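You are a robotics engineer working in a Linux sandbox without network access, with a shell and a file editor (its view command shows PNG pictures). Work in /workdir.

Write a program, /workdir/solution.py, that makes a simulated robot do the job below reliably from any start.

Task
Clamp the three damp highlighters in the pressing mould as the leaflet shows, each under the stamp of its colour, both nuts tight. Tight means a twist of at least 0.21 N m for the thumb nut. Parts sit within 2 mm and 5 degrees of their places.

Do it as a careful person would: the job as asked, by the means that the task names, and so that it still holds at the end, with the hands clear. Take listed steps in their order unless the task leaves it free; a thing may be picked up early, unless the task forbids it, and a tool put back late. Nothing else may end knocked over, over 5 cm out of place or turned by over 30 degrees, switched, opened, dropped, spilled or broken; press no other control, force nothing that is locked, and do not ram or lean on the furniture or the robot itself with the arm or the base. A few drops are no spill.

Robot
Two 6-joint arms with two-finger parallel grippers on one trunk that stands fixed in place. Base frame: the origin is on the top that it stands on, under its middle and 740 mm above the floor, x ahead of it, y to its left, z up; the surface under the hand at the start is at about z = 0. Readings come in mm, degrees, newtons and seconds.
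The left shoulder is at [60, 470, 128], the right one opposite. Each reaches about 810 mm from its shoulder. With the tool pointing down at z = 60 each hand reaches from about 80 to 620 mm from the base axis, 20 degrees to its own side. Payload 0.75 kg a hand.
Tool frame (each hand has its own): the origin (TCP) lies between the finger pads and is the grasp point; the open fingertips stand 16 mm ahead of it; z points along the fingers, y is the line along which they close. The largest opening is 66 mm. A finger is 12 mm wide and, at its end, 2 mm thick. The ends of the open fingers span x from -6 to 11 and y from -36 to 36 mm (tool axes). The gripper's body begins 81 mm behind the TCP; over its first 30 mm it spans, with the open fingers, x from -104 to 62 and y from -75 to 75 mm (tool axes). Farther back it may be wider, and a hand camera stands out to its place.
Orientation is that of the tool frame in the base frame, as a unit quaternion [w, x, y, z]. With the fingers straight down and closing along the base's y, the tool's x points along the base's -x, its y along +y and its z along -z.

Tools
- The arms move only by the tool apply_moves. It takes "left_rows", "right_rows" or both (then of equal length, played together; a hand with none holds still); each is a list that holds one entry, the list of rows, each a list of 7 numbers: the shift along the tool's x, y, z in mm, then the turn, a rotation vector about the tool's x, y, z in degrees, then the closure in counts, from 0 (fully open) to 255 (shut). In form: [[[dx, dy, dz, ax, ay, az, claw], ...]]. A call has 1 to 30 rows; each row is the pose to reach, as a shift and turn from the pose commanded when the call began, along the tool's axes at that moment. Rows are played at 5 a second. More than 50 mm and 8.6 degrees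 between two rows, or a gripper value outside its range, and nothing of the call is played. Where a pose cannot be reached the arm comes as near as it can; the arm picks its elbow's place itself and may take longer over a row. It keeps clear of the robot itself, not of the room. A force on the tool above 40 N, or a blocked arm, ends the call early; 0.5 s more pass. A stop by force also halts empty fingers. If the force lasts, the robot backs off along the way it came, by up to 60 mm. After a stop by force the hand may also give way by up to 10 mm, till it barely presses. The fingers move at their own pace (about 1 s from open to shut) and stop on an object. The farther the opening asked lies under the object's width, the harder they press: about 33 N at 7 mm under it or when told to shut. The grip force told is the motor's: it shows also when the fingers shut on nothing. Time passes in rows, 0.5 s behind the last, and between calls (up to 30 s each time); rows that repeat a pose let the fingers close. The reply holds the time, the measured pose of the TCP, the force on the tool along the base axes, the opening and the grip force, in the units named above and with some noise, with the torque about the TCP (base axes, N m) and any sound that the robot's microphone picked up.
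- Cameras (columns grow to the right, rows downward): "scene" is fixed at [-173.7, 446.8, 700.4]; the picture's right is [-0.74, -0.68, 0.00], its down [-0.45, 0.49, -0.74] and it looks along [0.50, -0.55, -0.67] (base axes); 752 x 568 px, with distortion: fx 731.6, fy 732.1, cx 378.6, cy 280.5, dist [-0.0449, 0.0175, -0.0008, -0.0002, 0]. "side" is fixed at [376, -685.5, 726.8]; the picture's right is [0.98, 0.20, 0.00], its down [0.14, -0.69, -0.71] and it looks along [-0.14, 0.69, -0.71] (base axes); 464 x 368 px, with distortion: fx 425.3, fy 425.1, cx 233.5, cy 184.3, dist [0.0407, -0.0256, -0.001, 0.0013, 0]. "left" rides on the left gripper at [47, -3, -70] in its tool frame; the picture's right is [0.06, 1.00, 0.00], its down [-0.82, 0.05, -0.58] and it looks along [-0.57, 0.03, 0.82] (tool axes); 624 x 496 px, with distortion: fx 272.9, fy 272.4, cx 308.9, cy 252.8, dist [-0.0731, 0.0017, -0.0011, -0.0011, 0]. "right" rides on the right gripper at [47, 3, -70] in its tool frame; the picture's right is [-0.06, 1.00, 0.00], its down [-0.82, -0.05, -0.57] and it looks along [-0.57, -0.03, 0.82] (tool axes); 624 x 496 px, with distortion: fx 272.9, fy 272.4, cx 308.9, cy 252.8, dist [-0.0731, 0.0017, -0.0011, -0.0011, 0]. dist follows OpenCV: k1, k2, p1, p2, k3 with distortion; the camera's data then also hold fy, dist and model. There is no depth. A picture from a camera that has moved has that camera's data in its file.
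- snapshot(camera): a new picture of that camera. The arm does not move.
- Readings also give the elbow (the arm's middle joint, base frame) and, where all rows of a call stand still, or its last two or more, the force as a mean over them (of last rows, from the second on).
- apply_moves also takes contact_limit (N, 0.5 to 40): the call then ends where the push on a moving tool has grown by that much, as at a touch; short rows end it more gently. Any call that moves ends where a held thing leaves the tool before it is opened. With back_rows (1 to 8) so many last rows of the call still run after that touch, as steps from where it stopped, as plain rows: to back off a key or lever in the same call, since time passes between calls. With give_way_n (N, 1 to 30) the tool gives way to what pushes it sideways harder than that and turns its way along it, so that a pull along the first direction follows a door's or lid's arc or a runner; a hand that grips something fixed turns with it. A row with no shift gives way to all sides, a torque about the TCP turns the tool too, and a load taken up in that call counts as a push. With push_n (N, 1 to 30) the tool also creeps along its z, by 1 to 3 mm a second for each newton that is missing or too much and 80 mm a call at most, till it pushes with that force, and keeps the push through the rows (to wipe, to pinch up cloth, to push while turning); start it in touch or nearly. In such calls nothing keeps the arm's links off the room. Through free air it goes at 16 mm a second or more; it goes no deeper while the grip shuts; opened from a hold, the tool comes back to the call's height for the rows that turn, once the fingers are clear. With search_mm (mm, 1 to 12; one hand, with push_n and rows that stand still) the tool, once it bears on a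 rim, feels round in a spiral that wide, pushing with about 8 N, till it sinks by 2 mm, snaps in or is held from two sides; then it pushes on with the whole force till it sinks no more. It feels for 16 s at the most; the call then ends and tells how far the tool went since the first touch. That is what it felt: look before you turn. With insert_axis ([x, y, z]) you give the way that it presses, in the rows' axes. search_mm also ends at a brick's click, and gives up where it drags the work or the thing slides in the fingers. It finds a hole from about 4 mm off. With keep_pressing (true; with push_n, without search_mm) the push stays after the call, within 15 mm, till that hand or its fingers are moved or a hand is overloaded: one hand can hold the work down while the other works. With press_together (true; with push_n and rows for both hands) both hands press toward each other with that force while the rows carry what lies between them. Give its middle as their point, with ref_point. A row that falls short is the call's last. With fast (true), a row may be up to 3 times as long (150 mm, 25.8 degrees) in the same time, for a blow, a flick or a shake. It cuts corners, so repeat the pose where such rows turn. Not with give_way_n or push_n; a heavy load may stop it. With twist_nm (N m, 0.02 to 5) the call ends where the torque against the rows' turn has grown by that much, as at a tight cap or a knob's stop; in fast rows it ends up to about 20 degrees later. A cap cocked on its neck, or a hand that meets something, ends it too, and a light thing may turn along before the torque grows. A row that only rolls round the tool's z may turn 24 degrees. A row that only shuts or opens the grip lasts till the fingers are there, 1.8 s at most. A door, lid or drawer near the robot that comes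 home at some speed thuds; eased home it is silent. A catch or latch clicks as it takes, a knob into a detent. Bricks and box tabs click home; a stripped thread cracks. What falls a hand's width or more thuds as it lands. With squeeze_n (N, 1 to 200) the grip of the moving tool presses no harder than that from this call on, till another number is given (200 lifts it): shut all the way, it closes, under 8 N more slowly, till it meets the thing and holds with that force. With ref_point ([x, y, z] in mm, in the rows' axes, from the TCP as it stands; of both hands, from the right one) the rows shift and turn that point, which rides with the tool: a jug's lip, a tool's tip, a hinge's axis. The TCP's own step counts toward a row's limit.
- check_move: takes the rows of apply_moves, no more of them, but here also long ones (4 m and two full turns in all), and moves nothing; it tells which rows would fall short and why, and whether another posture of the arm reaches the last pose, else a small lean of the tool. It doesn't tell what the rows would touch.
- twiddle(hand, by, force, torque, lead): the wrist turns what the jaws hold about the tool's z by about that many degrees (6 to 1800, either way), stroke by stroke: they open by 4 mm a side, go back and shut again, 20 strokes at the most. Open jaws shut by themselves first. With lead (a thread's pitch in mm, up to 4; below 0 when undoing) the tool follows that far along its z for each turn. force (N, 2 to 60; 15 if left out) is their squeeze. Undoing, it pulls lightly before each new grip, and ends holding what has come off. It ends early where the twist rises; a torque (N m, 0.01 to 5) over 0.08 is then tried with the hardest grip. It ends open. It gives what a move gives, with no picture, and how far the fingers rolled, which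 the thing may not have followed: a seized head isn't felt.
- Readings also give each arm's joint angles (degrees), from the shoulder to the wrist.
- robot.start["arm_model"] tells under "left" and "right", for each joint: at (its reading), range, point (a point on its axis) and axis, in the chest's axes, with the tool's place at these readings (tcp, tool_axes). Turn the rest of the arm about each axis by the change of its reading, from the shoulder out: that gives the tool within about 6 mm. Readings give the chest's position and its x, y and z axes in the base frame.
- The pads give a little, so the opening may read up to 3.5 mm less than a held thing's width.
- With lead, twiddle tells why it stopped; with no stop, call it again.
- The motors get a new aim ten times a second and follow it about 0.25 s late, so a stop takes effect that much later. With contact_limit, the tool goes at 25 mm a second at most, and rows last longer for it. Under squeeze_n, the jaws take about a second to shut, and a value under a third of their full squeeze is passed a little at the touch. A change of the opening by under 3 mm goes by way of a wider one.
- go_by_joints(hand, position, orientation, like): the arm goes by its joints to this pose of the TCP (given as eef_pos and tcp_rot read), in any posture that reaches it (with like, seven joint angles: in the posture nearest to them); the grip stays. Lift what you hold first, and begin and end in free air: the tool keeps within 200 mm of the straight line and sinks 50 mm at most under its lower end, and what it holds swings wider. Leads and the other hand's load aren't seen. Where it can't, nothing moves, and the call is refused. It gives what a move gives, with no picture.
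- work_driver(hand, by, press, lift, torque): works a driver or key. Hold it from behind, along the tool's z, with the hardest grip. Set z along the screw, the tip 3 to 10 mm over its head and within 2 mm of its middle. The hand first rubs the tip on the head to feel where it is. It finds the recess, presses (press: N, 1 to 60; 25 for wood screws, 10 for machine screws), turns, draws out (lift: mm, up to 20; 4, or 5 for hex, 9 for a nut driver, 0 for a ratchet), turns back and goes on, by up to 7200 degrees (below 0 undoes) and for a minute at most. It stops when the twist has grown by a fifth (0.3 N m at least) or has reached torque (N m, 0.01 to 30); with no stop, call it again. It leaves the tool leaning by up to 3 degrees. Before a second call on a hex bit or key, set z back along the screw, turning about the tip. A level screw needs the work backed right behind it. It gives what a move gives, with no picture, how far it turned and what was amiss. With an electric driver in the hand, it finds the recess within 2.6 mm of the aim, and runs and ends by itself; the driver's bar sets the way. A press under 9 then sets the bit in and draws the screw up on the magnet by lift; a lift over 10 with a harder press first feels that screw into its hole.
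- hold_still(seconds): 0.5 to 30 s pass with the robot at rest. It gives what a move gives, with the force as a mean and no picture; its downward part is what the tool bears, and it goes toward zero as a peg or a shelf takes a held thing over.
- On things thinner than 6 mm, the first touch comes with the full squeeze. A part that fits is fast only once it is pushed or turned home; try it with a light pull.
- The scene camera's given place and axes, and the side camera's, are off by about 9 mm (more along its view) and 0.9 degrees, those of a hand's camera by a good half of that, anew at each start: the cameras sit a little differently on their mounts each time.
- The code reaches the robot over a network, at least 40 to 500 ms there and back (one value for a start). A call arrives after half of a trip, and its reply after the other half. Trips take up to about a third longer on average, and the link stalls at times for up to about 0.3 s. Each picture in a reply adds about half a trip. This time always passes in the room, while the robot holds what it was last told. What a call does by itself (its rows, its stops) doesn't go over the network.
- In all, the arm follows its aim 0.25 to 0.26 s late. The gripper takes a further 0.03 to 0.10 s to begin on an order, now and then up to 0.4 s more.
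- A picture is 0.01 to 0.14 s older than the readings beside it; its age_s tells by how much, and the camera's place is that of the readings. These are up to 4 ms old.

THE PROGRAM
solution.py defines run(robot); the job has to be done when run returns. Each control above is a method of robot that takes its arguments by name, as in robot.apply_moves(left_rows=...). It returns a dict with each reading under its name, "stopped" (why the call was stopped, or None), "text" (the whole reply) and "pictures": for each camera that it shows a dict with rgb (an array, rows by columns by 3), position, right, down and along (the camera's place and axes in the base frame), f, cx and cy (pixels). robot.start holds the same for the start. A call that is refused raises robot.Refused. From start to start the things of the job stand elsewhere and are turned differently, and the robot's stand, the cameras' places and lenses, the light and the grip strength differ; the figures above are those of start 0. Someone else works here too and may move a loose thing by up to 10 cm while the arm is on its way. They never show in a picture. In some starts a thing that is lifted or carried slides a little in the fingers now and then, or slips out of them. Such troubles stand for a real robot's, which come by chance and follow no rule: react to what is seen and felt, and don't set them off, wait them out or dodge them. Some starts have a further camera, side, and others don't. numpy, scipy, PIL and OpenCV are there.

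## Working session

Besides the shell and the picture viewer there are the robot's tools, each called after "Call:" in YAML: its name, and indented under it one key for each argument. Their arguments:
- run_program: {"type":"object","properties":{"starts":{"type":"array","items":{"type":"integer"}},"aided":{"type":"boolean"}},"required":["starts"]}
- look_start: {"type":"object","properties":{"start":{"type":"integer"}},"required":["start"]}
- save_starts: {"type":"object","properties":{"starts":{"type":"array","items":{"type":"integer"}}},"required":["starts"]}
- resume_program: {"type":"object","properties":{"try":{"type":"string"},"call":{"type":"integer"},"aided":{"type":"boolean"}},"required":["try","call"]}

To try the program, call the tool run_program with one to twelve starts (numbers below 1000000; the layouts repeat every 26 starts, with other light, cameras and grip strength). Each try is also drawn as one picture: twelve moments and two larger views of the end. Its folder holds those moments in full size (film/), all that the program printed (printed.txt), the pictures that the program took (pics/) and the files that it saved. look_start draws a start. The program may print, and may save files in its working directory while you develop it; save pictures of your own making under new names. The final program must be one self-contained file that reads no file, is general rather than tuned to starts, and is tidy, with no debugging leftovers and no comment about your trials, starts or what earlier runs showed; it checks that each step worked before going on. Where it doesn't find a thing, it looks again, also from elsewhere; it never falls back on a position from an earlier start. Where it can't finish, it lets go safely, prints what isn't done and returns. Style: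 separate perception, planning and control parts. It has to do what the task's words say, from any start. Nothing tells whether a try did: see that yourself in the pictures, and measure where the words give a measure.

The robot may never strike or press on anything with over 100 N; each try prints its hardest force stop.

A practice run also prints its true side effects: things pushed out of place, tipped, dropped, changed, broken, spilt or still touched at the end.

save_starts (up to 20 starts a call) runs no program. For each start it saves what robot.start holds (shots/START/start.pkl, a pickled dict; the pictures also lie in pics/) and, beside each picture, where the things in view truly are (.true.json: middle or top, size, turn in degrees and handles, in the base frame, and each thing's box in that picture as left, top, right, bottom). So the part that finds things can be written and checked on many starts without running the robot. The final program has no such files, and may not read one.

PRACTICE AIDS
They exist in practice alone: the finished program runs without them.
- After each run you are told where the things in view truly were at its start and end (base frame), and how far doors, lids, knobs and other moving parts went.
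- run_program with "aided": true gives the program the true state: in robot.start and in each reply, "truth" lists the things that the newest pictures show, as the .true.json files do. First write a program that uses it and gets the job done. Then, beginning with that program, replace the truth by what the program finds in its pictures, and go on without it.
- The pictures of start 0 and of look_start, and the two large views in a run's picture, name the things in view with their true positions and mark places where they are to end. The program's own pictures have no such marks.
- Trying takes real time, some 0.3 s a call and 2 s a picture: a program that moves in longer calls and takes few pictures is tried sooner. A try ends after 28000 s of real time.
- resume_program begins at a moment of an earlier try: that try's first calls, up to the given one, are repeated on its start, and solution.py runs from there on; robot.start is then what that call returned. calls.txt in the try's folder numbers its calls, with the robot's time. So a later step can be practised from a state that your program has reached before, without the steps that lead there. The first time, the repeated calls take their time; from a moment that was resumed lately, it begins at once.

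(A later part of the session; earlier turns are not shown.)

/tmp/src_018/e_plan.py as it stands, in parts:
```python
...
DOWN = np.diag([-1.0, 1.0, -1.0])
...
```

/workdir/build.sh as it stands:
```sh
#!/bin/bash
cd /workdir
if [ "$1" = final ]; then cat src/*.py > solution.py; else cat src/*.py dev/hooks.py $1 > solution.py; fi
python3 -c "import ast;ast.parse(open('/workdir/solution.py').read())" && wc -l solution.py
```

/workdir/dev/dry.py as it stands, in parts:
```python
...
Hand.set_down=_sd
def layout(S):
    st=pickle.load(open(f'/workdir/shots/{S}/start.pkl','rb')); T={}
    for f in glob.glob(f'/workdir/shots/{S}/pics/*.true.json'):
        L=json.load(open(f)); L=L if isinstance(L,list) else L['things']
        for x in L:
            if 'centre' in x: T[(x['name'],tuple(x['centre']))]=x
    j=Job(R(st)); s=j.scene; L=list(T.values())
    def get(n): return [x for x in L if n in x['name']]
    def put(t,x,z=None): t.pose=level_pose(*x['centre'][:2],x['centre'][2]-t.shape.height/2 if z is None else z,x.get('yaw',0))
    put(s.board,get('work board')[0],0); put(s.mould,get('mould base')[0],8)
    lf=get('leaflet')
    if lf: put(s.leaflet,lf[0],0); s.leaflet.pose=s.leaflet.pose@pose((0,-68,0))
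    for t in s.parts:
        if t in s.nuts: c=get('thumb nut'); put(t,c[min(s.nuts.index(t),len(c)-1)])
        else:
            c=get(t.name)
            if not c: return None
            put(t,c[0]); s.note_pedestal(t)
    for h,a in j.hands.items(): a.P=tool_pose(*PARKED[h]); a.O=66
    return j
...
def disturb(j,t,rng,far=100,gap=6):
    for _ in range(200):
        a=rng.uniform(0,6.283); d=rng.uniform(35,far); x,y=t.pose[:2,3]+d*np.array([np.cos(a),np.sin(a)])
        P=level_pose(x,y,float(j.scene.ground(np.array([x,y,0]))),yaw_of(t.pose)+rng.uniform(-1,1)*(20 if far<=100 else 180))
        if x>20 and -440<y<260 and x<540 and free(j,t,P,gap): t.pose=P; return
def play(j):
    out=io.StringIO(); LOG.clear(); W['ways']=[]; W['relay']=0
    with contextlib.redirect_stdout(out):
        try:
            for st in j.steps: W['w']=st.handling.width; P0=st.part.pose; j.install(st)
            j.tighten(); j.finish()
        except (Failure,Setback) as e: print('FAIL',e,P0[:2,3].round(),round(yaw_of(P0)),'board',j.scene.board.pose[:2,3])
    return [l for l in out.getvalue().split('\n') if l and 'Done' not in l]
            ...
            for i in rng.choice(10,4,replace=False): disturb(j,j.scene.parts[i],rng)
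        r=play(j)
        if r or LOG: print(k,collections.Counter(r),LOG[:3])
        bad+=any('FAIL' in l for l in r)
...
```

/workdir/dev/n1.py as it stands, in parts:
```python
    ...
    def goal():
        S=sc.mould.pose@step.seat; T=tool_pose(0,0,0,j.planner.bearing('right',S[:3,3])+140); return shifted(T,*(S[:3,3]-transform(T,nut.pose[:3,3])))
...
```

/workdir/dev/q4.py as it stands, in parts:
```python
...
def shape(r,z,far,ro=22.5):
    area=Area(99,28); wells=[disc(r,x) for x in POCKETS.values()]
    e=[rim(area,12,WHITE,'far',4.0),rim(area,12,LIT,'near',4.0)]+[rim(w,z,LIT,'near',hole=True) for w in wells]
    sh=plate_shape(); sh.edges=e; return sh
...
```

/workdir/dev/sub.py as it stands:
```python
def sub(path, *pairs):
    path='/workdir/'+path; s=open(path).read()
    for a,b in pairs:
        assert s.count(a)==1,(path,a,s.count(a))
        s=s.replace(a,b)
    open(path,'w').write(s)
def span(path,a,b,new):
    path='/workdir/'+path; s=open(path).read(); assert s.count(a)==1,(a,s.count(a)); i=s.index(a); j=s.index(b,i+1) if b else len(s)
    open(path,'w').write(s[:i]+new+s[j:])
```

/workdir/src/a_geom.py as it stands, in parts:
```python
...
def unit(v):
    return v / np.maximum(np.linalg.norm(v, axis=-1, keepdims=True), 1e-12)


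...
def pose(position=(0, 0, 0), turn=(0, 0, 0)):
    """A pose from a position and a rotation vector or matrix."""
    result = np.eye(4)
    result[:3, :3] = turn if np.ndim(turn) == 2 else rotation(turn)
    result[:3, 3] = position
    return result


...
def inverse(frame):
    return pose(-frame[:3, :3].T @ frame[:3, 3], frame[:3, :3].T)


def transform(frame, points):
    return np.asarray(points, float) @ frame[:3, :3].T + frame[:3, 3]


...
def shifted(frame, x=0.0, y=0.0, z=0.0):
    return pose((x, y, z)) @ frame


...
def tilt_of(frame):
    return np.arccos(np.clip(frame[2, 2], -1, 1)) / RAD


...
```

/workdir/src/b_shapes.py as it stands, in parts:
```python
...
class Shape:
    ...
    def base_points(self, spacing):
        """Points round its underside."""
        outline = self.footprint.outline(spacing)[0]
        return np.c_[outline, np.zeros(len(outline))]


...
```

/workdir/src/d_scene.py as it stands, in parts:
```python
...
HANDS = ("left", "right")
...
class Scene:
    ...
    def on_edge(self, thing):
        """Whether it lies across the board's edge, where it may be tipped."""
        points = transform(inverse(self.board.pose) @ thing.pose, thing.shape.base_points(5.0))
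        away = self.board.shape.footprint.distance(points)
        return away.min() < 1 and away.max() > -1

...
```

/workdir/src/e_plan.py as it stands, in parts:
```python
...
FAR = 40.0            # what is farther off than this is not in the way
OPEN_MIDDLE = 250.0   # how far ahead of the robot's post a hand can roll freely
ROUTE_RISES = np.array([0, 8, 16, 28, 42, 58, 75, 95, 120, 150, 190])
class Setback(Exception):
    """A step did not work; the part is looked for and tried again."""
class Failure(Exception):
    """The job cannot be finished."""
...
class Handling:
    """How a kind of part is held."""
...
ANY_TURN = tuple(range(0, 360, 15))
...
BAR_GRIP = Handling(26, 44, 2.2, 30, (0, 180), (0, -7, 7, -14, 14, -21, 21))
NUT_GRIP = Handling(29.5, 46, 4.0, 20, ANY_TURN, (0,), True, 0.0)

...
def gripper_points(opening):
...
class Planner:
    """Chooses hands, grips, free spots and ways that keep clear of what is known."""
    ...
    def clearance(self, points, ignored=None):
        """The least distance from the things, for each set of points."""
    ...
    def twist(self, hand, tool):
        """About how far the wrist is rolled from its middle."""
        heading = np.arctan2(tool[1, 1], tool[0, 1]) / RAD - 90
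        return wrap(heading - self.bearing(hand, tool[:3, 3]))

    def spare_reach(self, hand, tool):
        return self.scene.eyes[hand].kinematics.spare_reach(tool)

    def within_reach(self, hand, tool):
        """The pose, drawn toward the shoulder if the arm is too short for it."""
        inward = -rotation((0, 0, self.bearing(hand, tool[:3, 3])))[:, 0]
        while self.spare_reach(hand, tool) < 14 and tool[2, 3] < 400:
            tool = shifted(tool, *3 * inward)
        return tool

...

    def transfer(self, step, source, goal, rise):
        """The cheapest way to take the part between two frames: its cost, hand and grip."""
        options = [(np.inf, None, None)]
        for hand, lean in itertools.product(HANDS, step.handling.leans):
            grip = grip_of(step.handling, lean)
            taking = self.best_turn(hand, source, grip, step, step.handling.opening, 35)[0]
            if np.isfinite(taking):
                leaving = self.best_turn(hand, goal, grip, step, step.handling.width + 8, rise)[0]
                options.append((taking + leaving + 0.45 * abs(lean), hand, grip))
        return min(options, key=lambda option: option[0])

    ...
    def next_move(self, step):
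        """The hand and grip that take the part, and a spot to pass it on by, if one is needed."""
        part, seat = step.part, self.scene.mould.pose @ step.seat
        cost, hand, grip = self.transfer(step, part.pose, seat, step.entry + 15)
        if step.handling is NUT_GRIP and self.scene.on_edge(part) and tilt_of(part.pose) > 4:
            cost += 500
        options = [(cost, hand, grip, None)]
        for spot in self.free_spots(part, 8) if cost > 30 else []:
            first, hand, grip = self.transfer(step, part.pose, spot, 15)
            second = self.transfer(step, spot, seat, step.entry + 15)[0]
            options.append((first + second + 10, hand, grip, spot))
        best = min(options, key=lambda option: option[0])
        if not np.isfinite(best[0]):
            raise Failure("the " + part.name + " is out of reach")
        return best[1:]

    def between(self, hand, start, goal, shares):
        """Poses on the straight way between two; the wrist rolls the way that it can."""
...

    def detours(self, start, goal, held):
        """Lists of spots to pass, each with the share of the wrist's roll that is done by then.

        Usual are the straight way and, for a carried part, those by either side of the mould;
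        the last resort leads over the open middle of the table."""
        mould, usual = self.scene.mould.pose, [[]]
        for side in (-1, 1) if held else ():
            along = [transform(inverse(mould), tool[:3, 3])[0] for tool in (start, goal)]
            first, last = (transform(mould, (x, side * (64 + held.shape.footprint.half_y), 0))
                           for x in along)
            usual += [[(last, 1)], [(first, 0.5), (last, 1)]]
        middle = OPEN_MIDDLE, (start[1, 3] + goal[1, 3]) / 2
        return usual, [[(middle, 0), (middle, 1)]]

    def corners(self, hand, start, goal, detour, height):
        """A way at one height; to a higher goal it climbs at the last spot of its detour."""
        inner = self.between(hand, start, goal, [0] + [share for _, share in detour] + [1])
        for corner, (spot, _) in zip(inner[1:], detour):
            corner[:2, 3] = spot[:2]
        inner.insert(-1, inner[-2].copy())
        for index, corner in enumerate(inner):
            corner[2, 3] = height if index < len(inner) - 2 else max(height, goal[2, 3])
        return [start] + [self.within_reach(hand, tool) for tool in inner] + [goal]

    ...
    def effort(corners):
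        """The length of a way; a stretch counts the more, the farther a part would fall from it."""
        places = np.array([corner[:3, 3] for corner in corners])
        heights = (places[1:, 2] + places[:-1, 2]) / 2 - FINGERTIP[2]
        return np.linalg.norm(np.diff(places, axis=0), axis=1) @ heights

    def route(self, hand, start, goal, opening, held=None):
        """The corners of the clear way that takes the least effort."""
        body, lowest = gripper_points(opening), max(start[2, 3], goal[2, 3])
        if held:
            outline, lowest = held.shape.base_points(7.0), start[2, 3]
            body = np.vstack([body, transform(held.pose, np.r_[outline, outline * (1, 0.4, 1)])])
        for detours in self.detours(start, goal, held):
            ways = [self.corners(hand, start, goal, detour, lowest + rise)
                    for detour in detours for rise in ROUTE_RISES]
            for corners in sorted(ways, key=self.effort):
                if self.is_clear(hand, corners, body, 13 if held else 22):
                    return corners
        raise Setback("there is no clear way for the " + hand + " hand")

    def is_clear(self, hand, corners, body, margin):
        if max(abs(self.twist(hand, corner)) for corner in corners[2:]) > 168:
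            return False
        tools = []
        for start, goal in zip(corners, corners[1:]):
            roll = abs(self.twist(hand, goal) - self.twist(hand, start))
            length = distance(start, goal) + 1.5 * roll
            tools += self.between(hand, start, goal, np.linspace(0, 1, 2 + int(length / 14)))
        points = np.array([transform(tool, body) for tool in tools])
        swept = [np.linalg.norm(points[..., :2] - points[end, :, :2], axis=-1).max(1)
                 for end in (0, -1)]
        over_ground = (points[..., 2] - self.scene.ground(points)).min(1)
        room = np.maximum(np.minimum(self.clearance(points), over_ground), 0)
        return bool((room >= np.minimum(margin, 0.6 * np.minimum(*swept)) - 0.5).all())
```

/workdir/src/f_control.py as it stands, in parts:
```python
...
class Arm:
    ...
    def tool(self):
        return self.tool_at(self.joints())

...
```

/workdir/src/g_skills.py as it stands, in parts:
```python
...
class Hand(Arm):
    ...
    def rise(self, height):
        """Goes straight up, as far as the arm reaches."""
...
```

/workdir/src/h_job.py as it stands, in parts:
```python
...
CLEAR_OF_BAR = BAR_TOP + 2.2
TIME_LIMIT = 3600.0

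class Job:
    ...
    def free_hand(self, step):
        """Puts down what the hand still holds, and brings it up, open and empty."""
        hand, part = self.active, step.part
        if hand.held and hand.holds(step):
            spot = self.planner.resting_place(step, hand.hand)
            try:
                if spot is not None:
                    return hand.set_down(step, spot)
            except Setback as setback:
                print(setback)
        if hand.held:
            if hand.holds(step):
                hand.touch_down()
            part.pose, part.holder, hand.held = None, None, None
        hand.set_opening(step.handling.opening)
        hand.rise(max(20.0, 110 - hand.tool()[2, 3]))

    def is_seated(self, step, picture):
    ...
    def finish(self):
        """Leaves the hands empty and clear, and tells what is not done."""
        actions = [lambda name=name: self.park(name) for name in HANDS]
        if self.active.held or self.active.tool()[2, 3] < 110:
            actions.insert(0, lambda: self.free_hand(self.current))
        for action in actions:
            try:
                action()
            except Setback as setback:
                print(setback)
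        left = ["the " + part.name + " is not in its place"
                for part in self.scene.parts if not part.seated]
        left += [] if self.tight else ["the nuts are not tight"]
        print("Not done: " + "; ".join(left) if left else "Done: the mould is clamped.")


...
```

```bash
cd /workdir; cat > dev/q5.py <<'E'
__name__='x'
exec(open('/workdir/dev/dry.py').read())
_or=Planner.route
def nr(s,hand,start,goal,opening,held=None):
    try: return _or(s,hand,start,goal,opening,held)
    except Setback:
        b=gripper_points(opening)
        def d(T): return T[:3,3].round(),round(s.twist(hand,T)),round(tilt_of(T@pose(turn=DOWN))),s.clearance(transform(T,b)[None]).round(1),round(s.spare_reach(hand,T))
        print('NOWAY',hand,held and held.name,d(start),d(goal),[s.clearance(transform(s.within_reach(hand,shifted(goal,z=z)),b)[None]).round(1)[0] for z in (10,20,40,80)],file=sys.stderr); raise
Planner.route=nr
for k in map(int,sys.argv[1:]):
    rng=np.random.default_rng(k); j=layout(k%26)
    for i in rng.choice(10,4,replace=False): disturb(j,j.scene.parts[i],rng)
    print({t.name:t.pose[:2,3].round().tolist() for t in j.scene.parts+[j.scene.mould]})
    print(k,collections.Counter(play(j)))
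E
python3 dev/q5.py 37 45 2>&1 | cut -c1-420 | awk '/NOWAY/{n++; if(n>4) next} {print}'
```

```text
NOWAY left None (array([220., 330., 200.]), 21, 0, array([40.]), 261) (array([ 93., -51., 114.]), 12, 8, array([30.8]), 27) [np.float64(30.8), np.float64(30.8), np.float64(28.2), np.float64(12.5)]
NOWAY left None (array([220., 330., 200.]), 21, 0, array([40.]), 261) (array([ 96., -21., 115.]), -66, 8, array([14.3]), 90) [np.float64(14.3), np.float64(14.3), np.float64(14.3), np.float64(14.3)]
NOWAY left None (array([220., 330., 220.]), 21, 0, array([40.]), 245) (array([ 96., -21., 115.]), -66, 8, array([14.3]), 90) [np.float64(14.3), np.float64(14.3), np.float64(14.3), np.float64(14.3)]
NOWAY left None (array([220., 330., 240.]), 21, 0, array([40.]), 228) (array([ 96., -21., 115.]), -66, 8, array([14.3]), 90) [np.float64(14.3), np.float64(14.3), np.float64(14.3), np.float64(14.3)]
{'gold pan': [380.0, 168.0], 'rose pan': [276.0, 227.0], 'bronze pan': [300.0, 168.0], 'guide plate': [400.0, -10.0], 'gold stamp': [215.0, -168.0], 'rose stamp': [92.0, -46.0], 'bronze stamp': [374.0, -299.0], 'clamp bar': [196.0, -26.0], 'first nut': [409.0, -191.0], 'second nut': [297.0, -236.0], 'mould base': [295.0, -10.0]}
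37 Counter({'there is no clear way for the left hand': 1})
{'gold pan': [430.0, 118.0], 'rose pan': [270.0, 118.0], 'bronze pan': [350.0, 118.0], 'guide plate': [450.0, -60.0], 'gold stamp': [96.0, -21.0], 'rose stamp': [63.0, -126.0], 'bronze stamp': [30.0, -187.0], 'clamp bar': [256.0, -80.0], 'first nut': [191.0, -376.0], 'second nut': [441.0, -193.0], 'mould base': [345.0, -60.0]}
45 Counter({'there is no clear way for the left hand': 10, 'FAIL the gold stamp could not be seated [ 96. -21.] 43 board [350. -60.]': 1})
```

```bash
cd /workdir; python3 - <<'E'
exec(open('/workdir/dev/sub.py').read())
sub('src/e_plan.py',('''        for detours in self.detours(start, goal, held):
''','''        margins = (13 if held else 22, 8)
        for margin, detours in itertools.product(margins, self.detours(start, goal, held)):
'''),('body, 13 if held else 22):','body, margin):'))
sub('src/h_job.py',('''        hand.rise(max(20.0, 110 - hand.tool()[2, 3]))
''','''        hand.rise(max(CLEAR_HEIGHT - hand.tool()[2, 3], 0))
'''),('self.active.tool()[2, 3] < 110','self.active.tool()[2, 3] < CLEAR_HEIGHT'),
('''TIME_LIMIT =''','''CLEAR_HEIGHT = 130.0   # of the tool, with the fingertips over all the work
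TIME_LIMIT ='''))
sub('dev/dry.py',("        r=play(j)\n","""        if mode=='r':
            for t in j.scene.parts[3:]:
                for _ in range(2): disturb(j,t,rng,250,12)
        r=play(j)
"""))
E
python3 dev/q5.py 37 45 2>&1 | cut -c1-220 | grep -v '^{'
export OMP_NUM_THREADS=1 OPENBLAS_NUM_THREADS=1; (timeout 540 python3 -u dev/dry.py r 0 40 > /tmp/d1.txt &  timeout 540 python3 -u dev/dry.py r 52 92 > /tmp/d2.txt; wait); cut -c1-330 /tmp/d1.txt /tmp/d2.txt
```

```text
NOWAY left None (array([220., 330., 200.]), 21, 0, array([40.]), 261) (array([ 93., -51., 114.]), 12, 8, array([30.8]), 27) [np.float64(30.8), np.float64(30.8), np.float64(28.2), np.float64(12.5)]
NOWAY left None (array([220., 330., 200.]), 21, 0, array([40.]), 261) (array([ 93., -51., 114.]), 12, 8, array([30.8]), 27) [np.float64(30.8), np.float64(30.8), np.float64(28.2), np.float64(12.5)]
NOWAY left None (array([220., 330., 200.]), 21, 0, array([40.]), 261) (array([ 93., -51., 114.]), 12, 8, array([30.8]), 27) [np.float64(30.8), np.float64(30.8), np.float64(28.2), np.float64(12.5)]
NOWAY left None (array([220., 330., 200.]), 21, 0, array([40.]), 261) (array([ 93., -51., 114.]), 12, 8, array([30.8]), 27) [np.float64(30.8), np.float64(30.8), np.float64(28.2), np.float64(12.5)]
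NOWAY left None (array([220., 330., 200.]), 21, 0, array([40.]), 261) (array([ 93., -51., 114.]), 12, 8, array([30.8]), 27) [np.float64(30.8), np.float64(30.8), np.float64(28.2), np.float64(12.5)]
NOWAY left None (array([220., 330., 200.]), 21, 0, array([40.]), 261) (array([ 93., -51., 114.]), 12, 8, array([30.8]), 27) [np.float64(30.8), np.float64(30.8), np.float64(28.2), np.float64(12.5)]
NOWAY left None (array([220., 330., 200.]), 21, 0, array([40.]), 261) (array([ 93., -51., 114.]), 12, 8, array([30.8]), 27) [np.float64(30.8), np.float64(30.8), np.float64(28.2), np.float64(12.5)]
NOWAY left None (array([220., 330., 200.]), 21, 0, array([40.]), 261) (array([ 93., -51., 114.]), 12, 8, array([30.8]), 27) [np.float64(30.8), np.float64(30.8), np.float64(28.2), np.float64(12.5)]
NOWAY left None (array([220., 330., 200.]), 21, 0, array([40.]), 261) (array([ 93., -51., 114.]), 12, 8, array([30.8]), 27) [np.float64(30.8), np.float64(30.8), np.float64(28.2), np.float64(12.5)]
NOWAY left None (array([220., 330., 200.]), 21, 0, array([40.]), 261) (array([ 93., -51., 114.]), 12, 8, array([30.8]), 27) [np.float64(30.8), np.float64(30.8), np.float64(28.2), np.float64(12.5)]
NOWAY left None (array([220., 330., 200.]), 21, 0, array([40.]), 261) (array([ 96., -21., 115.]), -66, 8, array([14.3]), 90) [np.float64(14.3), np.float64(14.3), np.float64(14.3), np.float64(14.3)]
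NOWAY left None (array([220., 330., 200.]), 21, 0, array([40.]), 261) (array([ 96., -21., 115.]), -66, 8, array([14.3]), 90) [np.float64(14.3), np.float64(14.3), np.float64(14.3), np.float64(14.3)]
NOWAY left None (array([220., 330., 200.]), 21, 0, array([40.]), 261) (array([ 96., -21., 115.]), -66, 8, array([14.3]), 90) [np.float64(14.3), np.float64(14.3), np.float64(14.3), np.float64(14.3)]
NOWAY left None (array([220., 330., 200.]), 21, 0, array([40.]), 261) (array([ 96., -21., 115.]), -66, 8, array([14.3]), 90) [np.float64(14.3), np.float64(14.3), np.float64(14.3), np.float64(14.3)]
NOWAY left None (array([220., 330., 200.]), 21, 0, array([40.]), 261) (array([ 96., -21., 115.]), -66, 8, array([14.3]), 90) [np.float64(14.3), np.float64(14.3), np.float64(14.3), np.float64(14.3)]
NOWAY left None (array([220., 330., 200.]), 21, 0, array([40.]), 261) (array([ 96., -21., 115.]), -66, 8, array([14.3]), 90) [np.float64(14.3), np.float64(14.3), np.float64(14.3), np.float64(14.3)]
NOWAY left None (array([220., 330., 200.]), 21, 0, array([40.]), 261) (array([ 96., -21., 115.]), -66, 8, array([14.3]), 90) [np.float64(14.3), np.float64(14.3), np.float64(14.3), np.float64(14.3)]
NOWAY left None (array([220., 330., 200.]), 21, 0, array([40.]), 261) (array([ 96., -21., 115.]), -66, 8, array([14.3]), 90) [np.float64(14.3), np.float64(14.3), np.float64(14.3), np.float64(14.3)]
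NOWAY left None (array([220., 330., 200.]), 21, 0, array([40.]), 261) (array([ 96., -21., 115.]), -66, 8, array([14.3]), 90) [np.float64(14.3), np.float64(14.3), np.float64(14.3), np.float64(14.3)]
NOWAY left None (array([220., 330., 200.]), 21, 0, array([40.]), 261) (array([ 96., -21., 115.]), -66, 8, array([14.3]), 90) [np.float64(14.3), np.float64(14.3), np.float64(14.3), np.float64(14.3)]
37 Counter({'there is no clear way for the left hand': 10, 'FAIL the rose stamp could not be seated [ 92. -46.] 91 board [300. -10.]': 1})
45 Counter({'there is no clear way for the left hand': 10, 'FAIL the gold stamp could not be seated [ 96. -21.] 43 board [350. -60.]': 1})
11 Counter({'there is no clear way for the left hand': 10, 'FAIL the clamp bar could not be seated [ 96. -12.] 102 board [300. -10.]': 1}) []
14 Counter({'there is no clear way for the right hand': 10, 'FAIL the clamp bar could not be seated [ 91. -24.] -116 board [300. -10.]': 1}) []
16 Counter({'there is no clear way for the right hand': 10, 'FAIL the clamp bar could not be seated [28. 82.] 143 board [300. -10.]': 1}) []
61 Counter({'there is no clear way for the right hand': 10, 'FAIL the clamp bar could not be seated [88. 14.] -84 board [300. -10.]': 1}) []
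65 Counter({'there is no clear way for the left hand': 10, 'FAIL the rose stamp could not be seated [ 86. -39.] -29 board [300. -10.]': 1}) []
71 Counter({'there is no clear way for the right hand': 1}) []
74 Counter({'FAIL the second nut is out of reach [459. -47.] -150 board [300. -10.]': 1}) []
88 Counter({'FAIL the second nut is out of reach [473. -35.] -120 board [350. -60.]': 1}) []
bad 4 time 325.95290184020996Traceback (most recent call last):
  File "/workdir/dev/dry.py", line 74, in <module>
    r=play(j)
  File "/workdir/dev/dry.py", line 60, in play
    for st in j.steps: W['w']=st.handling.width; P0=st.part.pose; j.install(st)
                                                                  ~~~~~~~~~^^^^
  File "/workdir/src/h_job.py", line 148, in install
    step.part.seated = self.place(step)
                       ~~~~~~~~~~^^^^^^
  File "/workdir/src/h_job.py", line 114, in place
    self.search(part)
    ~~~~~~~~~~~^^^^^^
  File "/workdir/src/h_job.py", line 74, in search
    if scene.find_near(part, [hand.look()], place):
       ~~~~~~~~~~~~~~~^^^^^^^^^^^^^^^^^^^^^^^^^^^^
  File "/workdir/src/d_scene.py", line 232, in find_near
    if self.find(thing, plan, rise > 0):
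       ~~~~~~~~~^^^^^^^^^^^^^^^^^^^^^^^
  File "/workdir/src/d_scene.py", line 215, in find
    for score, frame in itertools.islice(found, 6):
                        ~~~~~~~~~~~~~~~~^^^^^^^^^^
  File "/workdir/src/c_vision.py", line 332, in candidates
    layers = {key: self.layer(*key) for key in keys}
                   ~~~~~~~~~~^^^^^^
  File "/workdir/src/c_vision.py", line 319, in layer
    pixels, shown = picture.project(points)
                    ^^^^^^^^^^^^^^^
AttributeError: 'NoneType' object has no attribute 'project'
```

```bash
cd /workdir; python3 - <<'E'
exec(open('/workdir/dev/sub.py').read())
span('src/e_plan.py','    def detours(self','    def corners','''    def side_detours(self, start, goal, held):
        """The straight way and, for a carried part, those by either side of the mould.

        A detour lists spots to pass, each with the share of the wrist's roll done by then."""
        mould, detours = self.scene.mould.pose, [[]]
        for side in (-1, 1) if held else ():
            along = [transform(inverse(mould), tool[:3, 3])[0] for tool in (start, goal)]
            first, last = (transform(mould, (x, side * (64 + held.shape.footprint.half_y), 0))
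                           for x in along)
            detours += [[(last, 1)], [(first, 0.5), (last, 1)]]
        return detours

    @staticmethod
    def open_detours(start, goal):
        """Ways that leave the robot's post, and come to it, head on; the hand rolls in between."""
        first, last = (OPEN_RADIUS * unit(tool[:2, 3]) for tool in (start, goal))
        return [[(first, 0), (last, 1)], [(first, 0), (last, 0), (last, 1)],
                [(first, 0), (first, 1), (last, 1)]]

''')
span('src/e_plan.py','    def route(self','    def is_clear','''    def route(self, hand, start, goal, opening, held=None):
        """The corners of the clear way that takes the least effort."""
        body, (low, high) = gripper_points(opening), sorted((start[2, 3], goal[2, 3]))
        if held:
            outline = held.shape.base_points(7.0)
            body = np.vstack([body, transform(held.pose, np.r_[outline, outline * (1, 0.4, 1)])])
        kinds = [(self.side_detours(start, goal, held), start[2, 3] if held else high),
                 (self.open_detours(start, goal), low)]
        for margin, (detours, lowest) in itertools.product((13 if held else 22, 8, 3), kinds):
            ways = [self.corners(hand, start, goal, detour, lowest + rise)
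                    for detour in detours for rise in ROUTE_RISES]
            for corners in sorted(ways, key=self.effort):
                if self.is_clear(hand, corners, body, margin):
                    return corners
        raise Setback("there is no clear way for the " + hand + " hand")

''')
sub('src/e_plan.py',('OPEN_MIDDLE = 250.0   # how far ahead of the robot\'s post a hand can roll freely','OPEN_RADIUS = 250.0   # at this distance from the robot\'s post a hand can roll freely'),
('''NUT_GRIP = Handling(29.5, 46, 4.0, 20, ANY_TURN, (0,), True, 0.0)''','''NUT_GRIP = Handling(29.5, 46, 4.0, 20, ANY_TURN, (0, -10, 10, -20, 20), True, 0.0)'''),
('''    def transfer(self, step, source, goal, rise):''','''    def transfer(self, step, source, goal, rise, leans):'''),
('itertools.product(HANDS, step.handling.leans)','itertools.product(HANDS, leans)'),
('''        cost, hand, grip = self.transfer(step, part.pose, seat, step.entry + 15)
        if step.handling is NUT_GRIP and self.scene.on_edge(part) and tilt_of(part.pose) > 4:
''','''        is_nut = step.handling is NUT_GRIP
        seat_leans = (0,) if is_nut else step.handling.leans
        cost, hand, grip = self.transfer(step, part.pose, seat, step.entry + 15, seat_leans)
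        if is_nut and self.scene.on_edge(part) and tilt_of(part.pose) > 4:
'''),
('self.transfer(step, part.pose, spot, 15)','self.transfer(step, part.pose, spot, 15, step.handling.leans)'),
('self.transfer(step, spot, seat, step.entry + 15)[0]','self.transfer(step, spot, seat, step.entry + 15, seat_leans)[0]'))
sub('dev/dry.py',("def layout(S):","""def _se(s,part): raise Failure('dropped '+part.name)
Job.search=_se
def layout(S):"""),("if x>20 and -440<y<260","if x>20 and np.hypot(x,y)>88 and -440<y<260"))
E
python3 dev/q5.py 37 45 2>&1 | cut -c1-220 | grep -v '^{' | uniq
export OMP_NUM_THREADS=1 OPENBLAS_NUM_THREADS=1; (timeout 540 python3 -u dev/dry.py r 0 40 > /tmp/d1.txt &  timeout 540 python3 -u dev/dry.py r 52 92 > /tmp/d2.txt; wait); cut -c1-330 /tmp/d1.txt /tmp/d2.txt
```

```text
37 Counter()
45 Counter()
bad 0 time 315.0381591320038
61 Counter({'there is no clear way for the right hand': 10, 'FAIL the clamp bar could not be seated [88. 14.] -84 board [300. -10.]': 1}) []
bad 1 time 339.30781149864197
```

```bash
cd /workdir; awk 'length>100{print FILENAME": "FNR": "length}' src/*.py; ./build.sh
```

```text
2179 solution.py
```

Call:
run_program:
  starts: [107,109,111,115,116,118,119,120]
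  aided: true

```text
start 107: the program ran to its end; ended at 922 s after 553 calls; force stops 0; side effects: none; picture: runs/020_start107/film.png
truly, at the start (base frame, mm): damp gold pan middle [380.0, 168.0, 19.0], turned 90.0 degrees; gold stamp middle [212.0, 16.0, 24.0], turned 154.0 degrees; damp rose pan middle [220.0, 168.0, 19.0], turned 90.0 degrees; rose stamp middle [310.0, -194.0, 24.0], turned 64.0 degrees; damp bronze pan middle [300.0, 168.0, 19.0], turned 90.0 degrees; bronze stamp middle [116.0, 57.0, 16.0], turned 53.0 degrees; guide plate middle [400.0, -10.0, 14.0], turned -90.0 degrees; clamp bar middle [138.0, -140.0, 12.0], turned -179.0 degrees; thumb nut middle [202.0, -231.0, 17.0], turned 91.0 degrees; thumb nut middle [273.0, -278.0, 17.0], turned 107.0 degrees; mould base middle [295.0, -10.0, 46.0], turned -90.0 degrees; grey work board middle [300.0, -10.0, 8.0], turned -90.0 degrees; mould leaflet middle [565.0, -10.0, 133.0], turned -90.0 degrees; white wash cloth middle [255.0, -442.0, 19.0]
truly, at the end (base frame, mm): damp gold pan middle [294.0, 43.0, 25.0], turned 31.0 degrees; gold stamp middle [294.0, 42.0, 45.0], turned 140.0 degrees; damp rose pan middle [294.0, -9.0, 25.0], turned 106.0 degrees; rose stamp middle [294.0, -8.0, 45.0], turned 154.0 degrees; damp bronze pan middle [295.0, -61.0, 25.0], turned 121.0 degrees; bronze stamp middle [295.0, -61.0, 45.0], turned 53.0 degrees; guide plate middle [294.0, -9.0, 30.0], turned -90.0 degrees; clamp bar middle [295.0, -10.0, 66.0], turned -89.0 degrees; thumb nut middle [293.0, 78.0, 80.0], turned 86.0 degrees; thumb nut middle [295.0, -96.0, 80.0], turned -122.0 degrees; white wash cloth middle [255.0, -442.0, 19.0]; mould base middle [294.0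, -9.0, 46.0], turned -89.0 degrees; grey work board middle [300.0, -10.0, 8.0], turned -90.0 degrees; white tray middle [75.0, -662.0, 18.0], turned -90.0 degrees
Done: the mould is clamped.

start 109: the program ran to its end; ended at 819 s after 533 calls; force stops 0; side effects: none; picture: runs/020_start109/film.png
truly, at the start (base frame, mm): damp gold pan middle [380.0, 168.0, 19.0], turned 90.0 degrees; gold stamp middle [488.0, -312.0, 16.0], turned 120.0 degrees; damp rose pan middle [220.0, 168.0, 19.0], turned 90.0 degrees; rose stamp middle [376.0, -158.0, 24.0], turned 10.0 degrees; damp bronze pan middle [300.0, 168.0, 19.0], turned 90.0 degrees; bronze stamp middle [176.0, -261.0, 24.0], turned 164.0 degrees; guide plate middle [400.0, -10.0, 14.0], turned -90.0 degrees; clamp bar middle [195.0, -10.0, 13.0], turned -90.0 degrees; thumb nut middle [374.0, -275.0, 17.0], turned 84.0 degrees; thumb nut middle [118.0, -34.0, 9.0], turned -127.0 degrees; mould base middle [295.0, -10.0, 46.0], turned -90.0 degrees; grey work board middle [300.0, -10.0, 8.0], turned -90.0 degrees; mould leaflet middle [561.0, -36.0, 133.0], turned -89.0 degrees; white wash cloth middle [255.0, -442.0, 19.0]
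truly, at the end (base frame, mm): damp gold pan middle [294.0, 41.0, 25.0], turned 29.0 degrees; gold stamp middle [295.0, 42.0, 45.0], turned 179.0 degrees; damp rose pan middle [295.0, -11.0, 25.0], turned 75.0 degrees; rose stamp middle [295.0, -10.0, 45.0], turned 71.0 degrees; damp bronze pan middle [294.0, -62.0, 25.0], turned 75.0 degrees; bronze stamp middle [294.0, -62.0, 45.0], turned -137.0 degrees; guide plate middle [295.0, -10.0, 30.0], turned -90.0 degrees; clamp bar middle [294.0, -11.0, 66.0], turned -90.0 degrees; thumb nut middle [294.0, -98.0, 80.0], turned -158.0 degrees; thumb nut middle [295.0, 76.0, 80.0], turned 141.0 degrees; white wash cloth middle [255.0, -442.0, 19.0]; mould base middle [294.0, -11.0, 46.0], turned -90.0 degrees; grey work board middle [300.0, -10.0, 8.0], turned -90.0 degrees; white tray middle [75.0, -662.0, 18.0], turned -90.0 degrees
Done: the mould is clamped.

start 111: the program ran to its end; ended at 816 s after 565 calls; force stops 0; side effects: none; picture: runs/020_start111/film.png
truly, at the start (base frame, mm): damp gold pan middle [380.0, 168.0, 19.0], turned 90.0 degrees; gold stamp middle [388.0, -357.0, 16.0], turned -93.0 degrees; damp rose pan middle [220.0, 168.0, 19.0], turned 90.0 degrees; rose stamp middle [179.0, -271.0, 24.0], turned 127.0 degrees; damp bronze pan middle [300.0, 168.0, 19.0], turned 90.0 degrees; bronze stamp middle [94.0, 108.0, 16.0], turned -155.0 degrees; guide plate middle [400.0, -10.0, 14.0], turned -90.0 degrees; clamp bar middle [195.0, -10.0, 13.0], turned -90.0 degrees; thumb nut middle [325.0, -156.0, 17.0], turned -24.0 degrees; thumb nut middle [394.0, -214.0, 17.0], turned -85.0 degrees; mould base middle [295.0, -10.0, 46.0], turned -90.0 degrees;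 grey work board middle [300.0, -10.0, 8.0], turned -90.0 degrees; mould leaflet middle [557.0, -31.0, 133.0], turned -90.0 degrees; white wash cloth middle [255.0, -442.0, 19.0]
truly, at the end (base frame, mm): damp gold pan middle [294.0, 42.0, 25.0], turned 75.0 degrees; gold stamp middle [293.0, 42.0, 45.0], turned -49.0 degrees; rose stamp middle [295.0, -9.0, 45.0], turned 171.0 degrees; damp bronze pan middle [296.0, -62.0, 25.0], turned 30.0 degrees; bronze stamp middle [296.0, -61.0, 45.0], turned -170.0 degrees; guide plate middle [295.0, -9.0, 30.0], turned -89.0 degrees; clamp bar middle [295.0, -10.0, 66.0], turned -89.0 degrees; thumb nut middle [296.0, -97.0, 80.0], turned 41.0 degrees; thumb nut middle [294.0, 77.0, 80.0], turned -126.0 degrees; white wash cloth middle [255.0, -442.0, 19.0]; mould base middle [295.0, -10.0, 46.0], turned -89.0 degrees; grey work board middle [300.0, -10.0, 8.0], turned -90.0 degrees; white tray middle [75.0, -662.0, 18.0], turned -90.0 degrees
Done: the mould is clamped.

start 115: the program ran to its end; ended at 942 s after 601 calls; force stops 0; side effects: none; picture: runs/020_start115/film.png
truly, at the start (base frame, mm): damp gold pan middle [380.0, 168.0, 19.0], turned 90.0 degrees; gold stamp middle [215.0, -168.0, 24.0], turned 29.0 degrees; damp rose pan middle [220.0, 168.0, 19.0], turned 90.0 degrees; rose stamp middle [108.0, -125.0, 16.0], turned 108.0 degrees; damp bronze pan middle [300.0, 168.0, 19.0], turned 90.0 degrees; bronze stamp middle [331.0, -317.0, 16.0], turned -166.0 degrees; guide plate middle [400.0, -10.0, 14.0], turned -90.0 degrees; clamp bar middle [196.0, -26.0, 13.0], turned 105.0 degrees; thumb nut middle [436.0, -249.0, 17.0], turned 6.0 degrees; thumb nut middle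 [297.0, -236.0, 17.0], turned -170.0 degrees; mould base middle [295.0, -10.0, 46.0], turned -90.0 degrees; grey work board middle [300.0, -10.0, 8.0], turned -90.0 degrees; mould leaflet middle [565.0, -10.0, 133.0], turned -90.0 degrees
truly, at the end (base frame, mm): damp gold pan middle [295.0, 42.0, 25.0], turned 29.0 degrees; gold stamp middle [296.0, 43.0, 45.0], turned 88.0 degrees; damp rose pan middle [295.0, -9.0, 25.0], turned 91.0 degrees; rose stamp middle [295.0, -9.0, 45.0], turned 93.0 degrees; damp bronze pan middle [295.0, -62.0, 25.0], turned 25.0 degrees; bronze stamp middle [296.0, -61.0, 45.0], turned -91.0 degrees; guide plate middle [295.0, -10.0, 30.0], turned -90.0 degrees; clamp bar middle [295.0, -10.0, 66.0], turned 90.0 degrees; thumb nut middle [295.0, -97.0, 80.0], turned -112.0 degrees; thumb nut middle [295.0, 77.0, 80.0], turned 146.0 degrees; white wash cloth middle [255.0, -442.0, 19.0]; mould base middle [295.0, -10.0, 46.0], turned -90.0 degrees; grey work board middle [300.0, -10.0, 8.0], turned -90.0 degrees; white tray middle [75.0, -662.0, 18.0], turned -90.0 degrees
Done: the mould is clamped.

start 116: the program ran to its end; ended at 306 s after 205 calls; force stops 0; side effects: none; picture: runs/020_start116/film.png
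truly, at the start (base frame, mm): damp gold pan middle [380.0, 168.0, 19.0], turned 90.0 degrees; gold stamp middle [150.0, -204.0, 21.0], turned -169.0 degrees; damp rose pan middle [220.0, 168.0, 19.0], turned 90.0 degrees; rose stamp middle [391.0, -150.0, 24.0], turned 3.0 degrees; damp bronze pan middle [300.0, 168.0, 19.0], turned 90.0 degrees; bronze stamp middle [171.0, -278.0, 24.0], turned -51.0 degrees; guide plate middle [400.0, -10.0, 14.0], turned -90.0 degrees; clamp bar middle [195.0, -10.0, 13.0], turned -90.0 degrees; thumb nut middle [382.0, -260.0, 17.0], turned -10.0 degrees; thumb nut middle [302.0, -269.0, 17.0], turned -155.0 degrees; mould base middle [295.0, -10.0, 46.0], turned -90.0 degrees; grey work board middle [300.0, -10.0, 8.0], turned -90.0 degrees; mould leaflet middle [560.0, -24.0, 133.0], turned -88.0 degrees; white wash cloth middle [255.0, -442.0, 19.0]
truly, at the end (base frame, mm): damp gold pan middle [295.0, 42.0, 26.0], turned 30.0 degrees; gold stamp middle [150.0, -204.0, 21.0], turned -169.0 degrees; damp rose pan middle [295.0, -10.0, 26.0], turned 136.0 degrees; rose stamp middle [391.0, -150.0, 24.0], turned 3.0 degrees; damp bronze pan middle [295.0, -62.0, 26.0], turned 135.0 degrees; bronze stamp middle [171.0, -278.0, 24.0], turned -51.0 degrees; guide plate middle [295.0, -9.0, 30.0], turned -90.0 degrees; clamp bar middle [195.0, -10.0, 13.0], turned -90.0 degrees; thumb nut middle [382.0, -260.0, 17.0], turned -10.0 degrees; thumb nut middle [302.0, -269.0, 17.0], turned -155.0 degrees; white wash cloth middle [255.0, -442.0, 19.0]; mould base middle [295.0, -10.0, 46.0], turned -90.0 degrees; grey work board middle [300.0, -10.0, 8.0], turned -90.0 degrees; white tray middle [75.0, -662.0, 18.0], turned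 -90.0 degrees
the gold stamp has moved
the gold stamp is not where it was
the gold stamp has moved
the gold stamp has moved
the gold stamp is not where it was
the gold stamp is not where it was
the gold stamp is not where it was
the gold stamp has moved
the gold stamp has moved
the gold stamp has moved
Stopped: the gold stamp could not be seated
Not done: the gold stamp is not in its place; the rose stamp is not in its place; the bronze stamp is not in its place; the clamp bar is not in its place; the first nut is not in its place; the second nut is not in its place; the nuts are not tight

start 118: the program ran to its end; ended at 434 s after 274 calls; force stops 0; side effects: none; picture: runs/020_start118/film.png
truly, at the start (base frame, mm): damp gold pan middle [380.0, 168.0, 19.0], turned 90.0 degrees; gold stamp middle [149.0, -171.0, 21.0], turned -113.0 degrees; damp rose pan middle [220.0, 168.0, 19.0], turned 90.0 degrees; rose stamp middle [395.0, -349.0, 16.0], turned 4.0 degrees; damp bronze pan middle [300.0, 168.0, 19.0], turned 90.0 degrees; bronze stamp middle [220.0, -182.0, 24.0], turned 90.0 degrees; guide plate middle [400.0, -10.0, 14.0], turned -90.0 degrees; clamp bar middle [115.0, 86.0, 5.0], turned 107.0 degrees; thumb nut middle [264.0, -328.0, 9.0], turned -111.0 degrees; thumb nut middle [202.0, -249.0, 17.0], turned -35.0 degrees; mould base middle [295.0, -10.0, 46.0], turned -90.0 degrees; grey work board middle [300.0, -10.0, 8.0], turned -90.0 degrees; mould leaflet middle [562.0, -18.0, 133.0], turned -91.0 degrees; white wash cloth middle [255.0, -442.0, 19.0]
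truly, at the end (base frame, mm): damp gold pan middle [295.0, 42.0, 26.0], turned 59.0 degrees; gold stamp middle [149.0, -162.0, 21.0], turned -112.0 degrees; damp rose pan middle [295.0, -9.0, 26.0], turned 30.0 degrees; rose stamp middle [395.0, -349.0, 16.0], turned 4.0 degrees; damp bronze pan middle [295.0, -62.0, 26.0], turned 30.0 degrees; bronze stamp middle [220.0, -181.0, 24.0], turned 90.0 degrees; guide plate middle [295.0, -9.0, 30.0], turned -90.0 degrees; clamp bar middle [115.0, 86.0, 5.0], turned 107.0 degrees; thumb nut middle [264.0, -328.0, 9.0], turned -111.0 degrees; thumb nut middle [202.0, -248.0, 17.0], turned -36.0 degrees; white wash cloth middle [255.0, -442.0, 19.0]; mould base middle [295.0, -10.0, 46.0], turned -90.0 degrees; grey work board middle [300.0, -10.0, 8.0], turned -90.0 degrees; white tray middle [75.0, -662.0, 18.0], turned -90.0 degrees; lilac tray middle [390.0, -705.0, 18.0], turned -90.0 degrees
the guide plate has moved
the gold stamp was missed
the gold stamp has moved
the gold stamp was missed
the gold stamp has moved
the gold stamp has moved
the gold stamp was missed
the gold stamp has moved
the gold stamp is not where it was
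the gold stamp has moved
the gold stamp has moved
Stopped: the gold stamp could not be seated
Not done: the gold stamp is not in its place; the rose stamp is not in its place; the bronze stamp is not in its place; the clamp bar is not in its place; the first nut is not in its place; the second nut is not in its place; the nuts are not tight

start 119: the program ran to its end; ended at 971 s after 634 calls; force stops 0; side effects: none; picture: runs/020_start119/film.png
truly, at the start (base frame, mm): damp gold pan middle [430.0, 118.0, 19.0], turned 90.0 degrees; gold stamp middle [289.0, -349.0, 22.0], turned -34.0 degrees; damp rose pan middle [270.0, 118.0, 19.0], turned 90.0 degrees; rose stamp middle [341.0, -226.0, 24.0], turned -36.0 degrees; damp bronze pan middle [350.0, 118.0, 19.0], turned 90.0 degrees; bronze stamp middle [134.0, -94.0, 16.0], turned 6.0 degrees; guide plate middle [450.0, -60.0, 14.0], turned -90.0 degrees; clamp bar middle [245.0, -60.0, 13.0], turned -90.0 degrees; thumb nut middle [213.0, -238.0, 17.0], turned 105.0 degrees; thumb nut middle [360.0, -385.0, 9.0], turned -20.0 degrees; mould base middle [345.0, -60.0, 46.0], turned -90.0 degrees; grey work board middle [350.0, -60.0, 8.0], turned -90.0 degrees; mould leaflet middle [608.0, -54.0, 133.0], turned -91.0 degrees; white wash cloth middle [305.0, -492.0, 19.0]
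truly, at the end (base frame, mm): damp gold pan middle [345.0, -8.0, 25.0], turned 0.0 degrees; gold stamp middle [346.0, -8.0, 45.0], turned 10.0 degrees; damp rose pan middle [345.0, -60.0, 25.0], turned 120.0 degrees; rose stamp middle [345.0, -60.0, 45.0], turned 9.0 degrees; bronze stamp middle [345.0, -113.0, 45.0], turned -25.0 degrees; guide plate middle [345.0, -60.0, 30.0], turned -90.0 degrees; clamp bar middle [345.0, -61.0, 66.0], turned -90.0 degrees; thumb nut middle [345.0, 27.0, 80.0], turned 79.0 degrees; thumb nut middle [345.0, -147.0, 80.0], turned 121.0 degrees; white wash cloth middle [305.0, -492.0, 19.0]; mould base middle [345.0, -60.0, 46.0], turned -90.0 degrees; grey work board middle [350.0, -60.0, 8.0], turned -90.0 degrees; white tray middle [125.0, -712.0, 18.0], turned -90.0 degrees
the rose pan cannot be put there as it is held
the bronze stamp has slipped out
Done: the mould is clamped.

start 120: the program ran to its end; ended at 809 s after 618 calls; force stops 0; side effects: none; picture: runs/020_start120/film.png
truly, at the start (base frame, mm): damp gold pan middle [380.0, 168.0, 19.0], turned 90.0 degrees; gold stamp middle [383.0, -204.0, 24.0], turned 124.0 degrees; damp rose pan middle [220.0, 168.0, 19.0], turned 90.0 degrees; rose stamp middle [104.0, -174.0, 16.0], turned 136.0 degrees; damp bronze pan middle [300.0, 168.0, 19.0], turned 90.0 degrees; bronze stamp middle [176.0, -266.0, 24.0], turned -30.0 degrees; guide plate middle [410.0, 31.0, 14.0], turned -98.0 degrees; clamp bar middle [195.0, -10.0, 13.0], turned -90.0 degrees; thumb nut middle [323.0, -182.0, 17.0], turned -171.0 degrees; thumb nut middle [364.0, -376.0, 9.0], turned 54.0 degrees; mould base middle [295.0, -10.0, 46.0], turned -90.0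 degrees; grey work board middle [300.0, -10.0, 8.0], turned -90.0 degrees; mould leaflet middle [565.0, -10.0, 133.0], turned -90.0 degrees; white wash cloth middle [255.0, -442.0, 19.0]
truly, at the end (base frame, mm): gold stamp middle [294.0, 42.0, 45.0], turned 79.0 degrees; damp rose pan middle [294.0, -11.0, 25.0], turned 29.0 degrees; rose stamp middle [294.0, -9.0, 45.0], turned 105.0 degrees; damp bronze pan middle [295.0, -63.0, 25.0], turned 29.0 degrees; bronze stamp middle [295.0, -61.0, 45.0], turned 17.0 degrees; guide plate middle [295.0, -10.0, 30.0], turned -90.0 degrees; clamp bar middle [295.0, -10.0, 66.0], turned -90.0 degrees; thumb nut middle [294.0, -97.0, 80.0], turned -36.0 degrees; thumb nut middle [294.0, 77.0, 80.0], turned 35.0 degrees; white wash cloth middle [254.0, -441.0, 19.0]; mould base middle [294.0, -10.0, 46.0], turned -90.0 degrees; grey work board middle [300.0, -10.0, 8.0], turned -90.0 degrees; white tray middle [75.0, -662.0, 18.0], turned -90.0 degrees
the bronze stamp has moved
Done: the mould is clamped.
```

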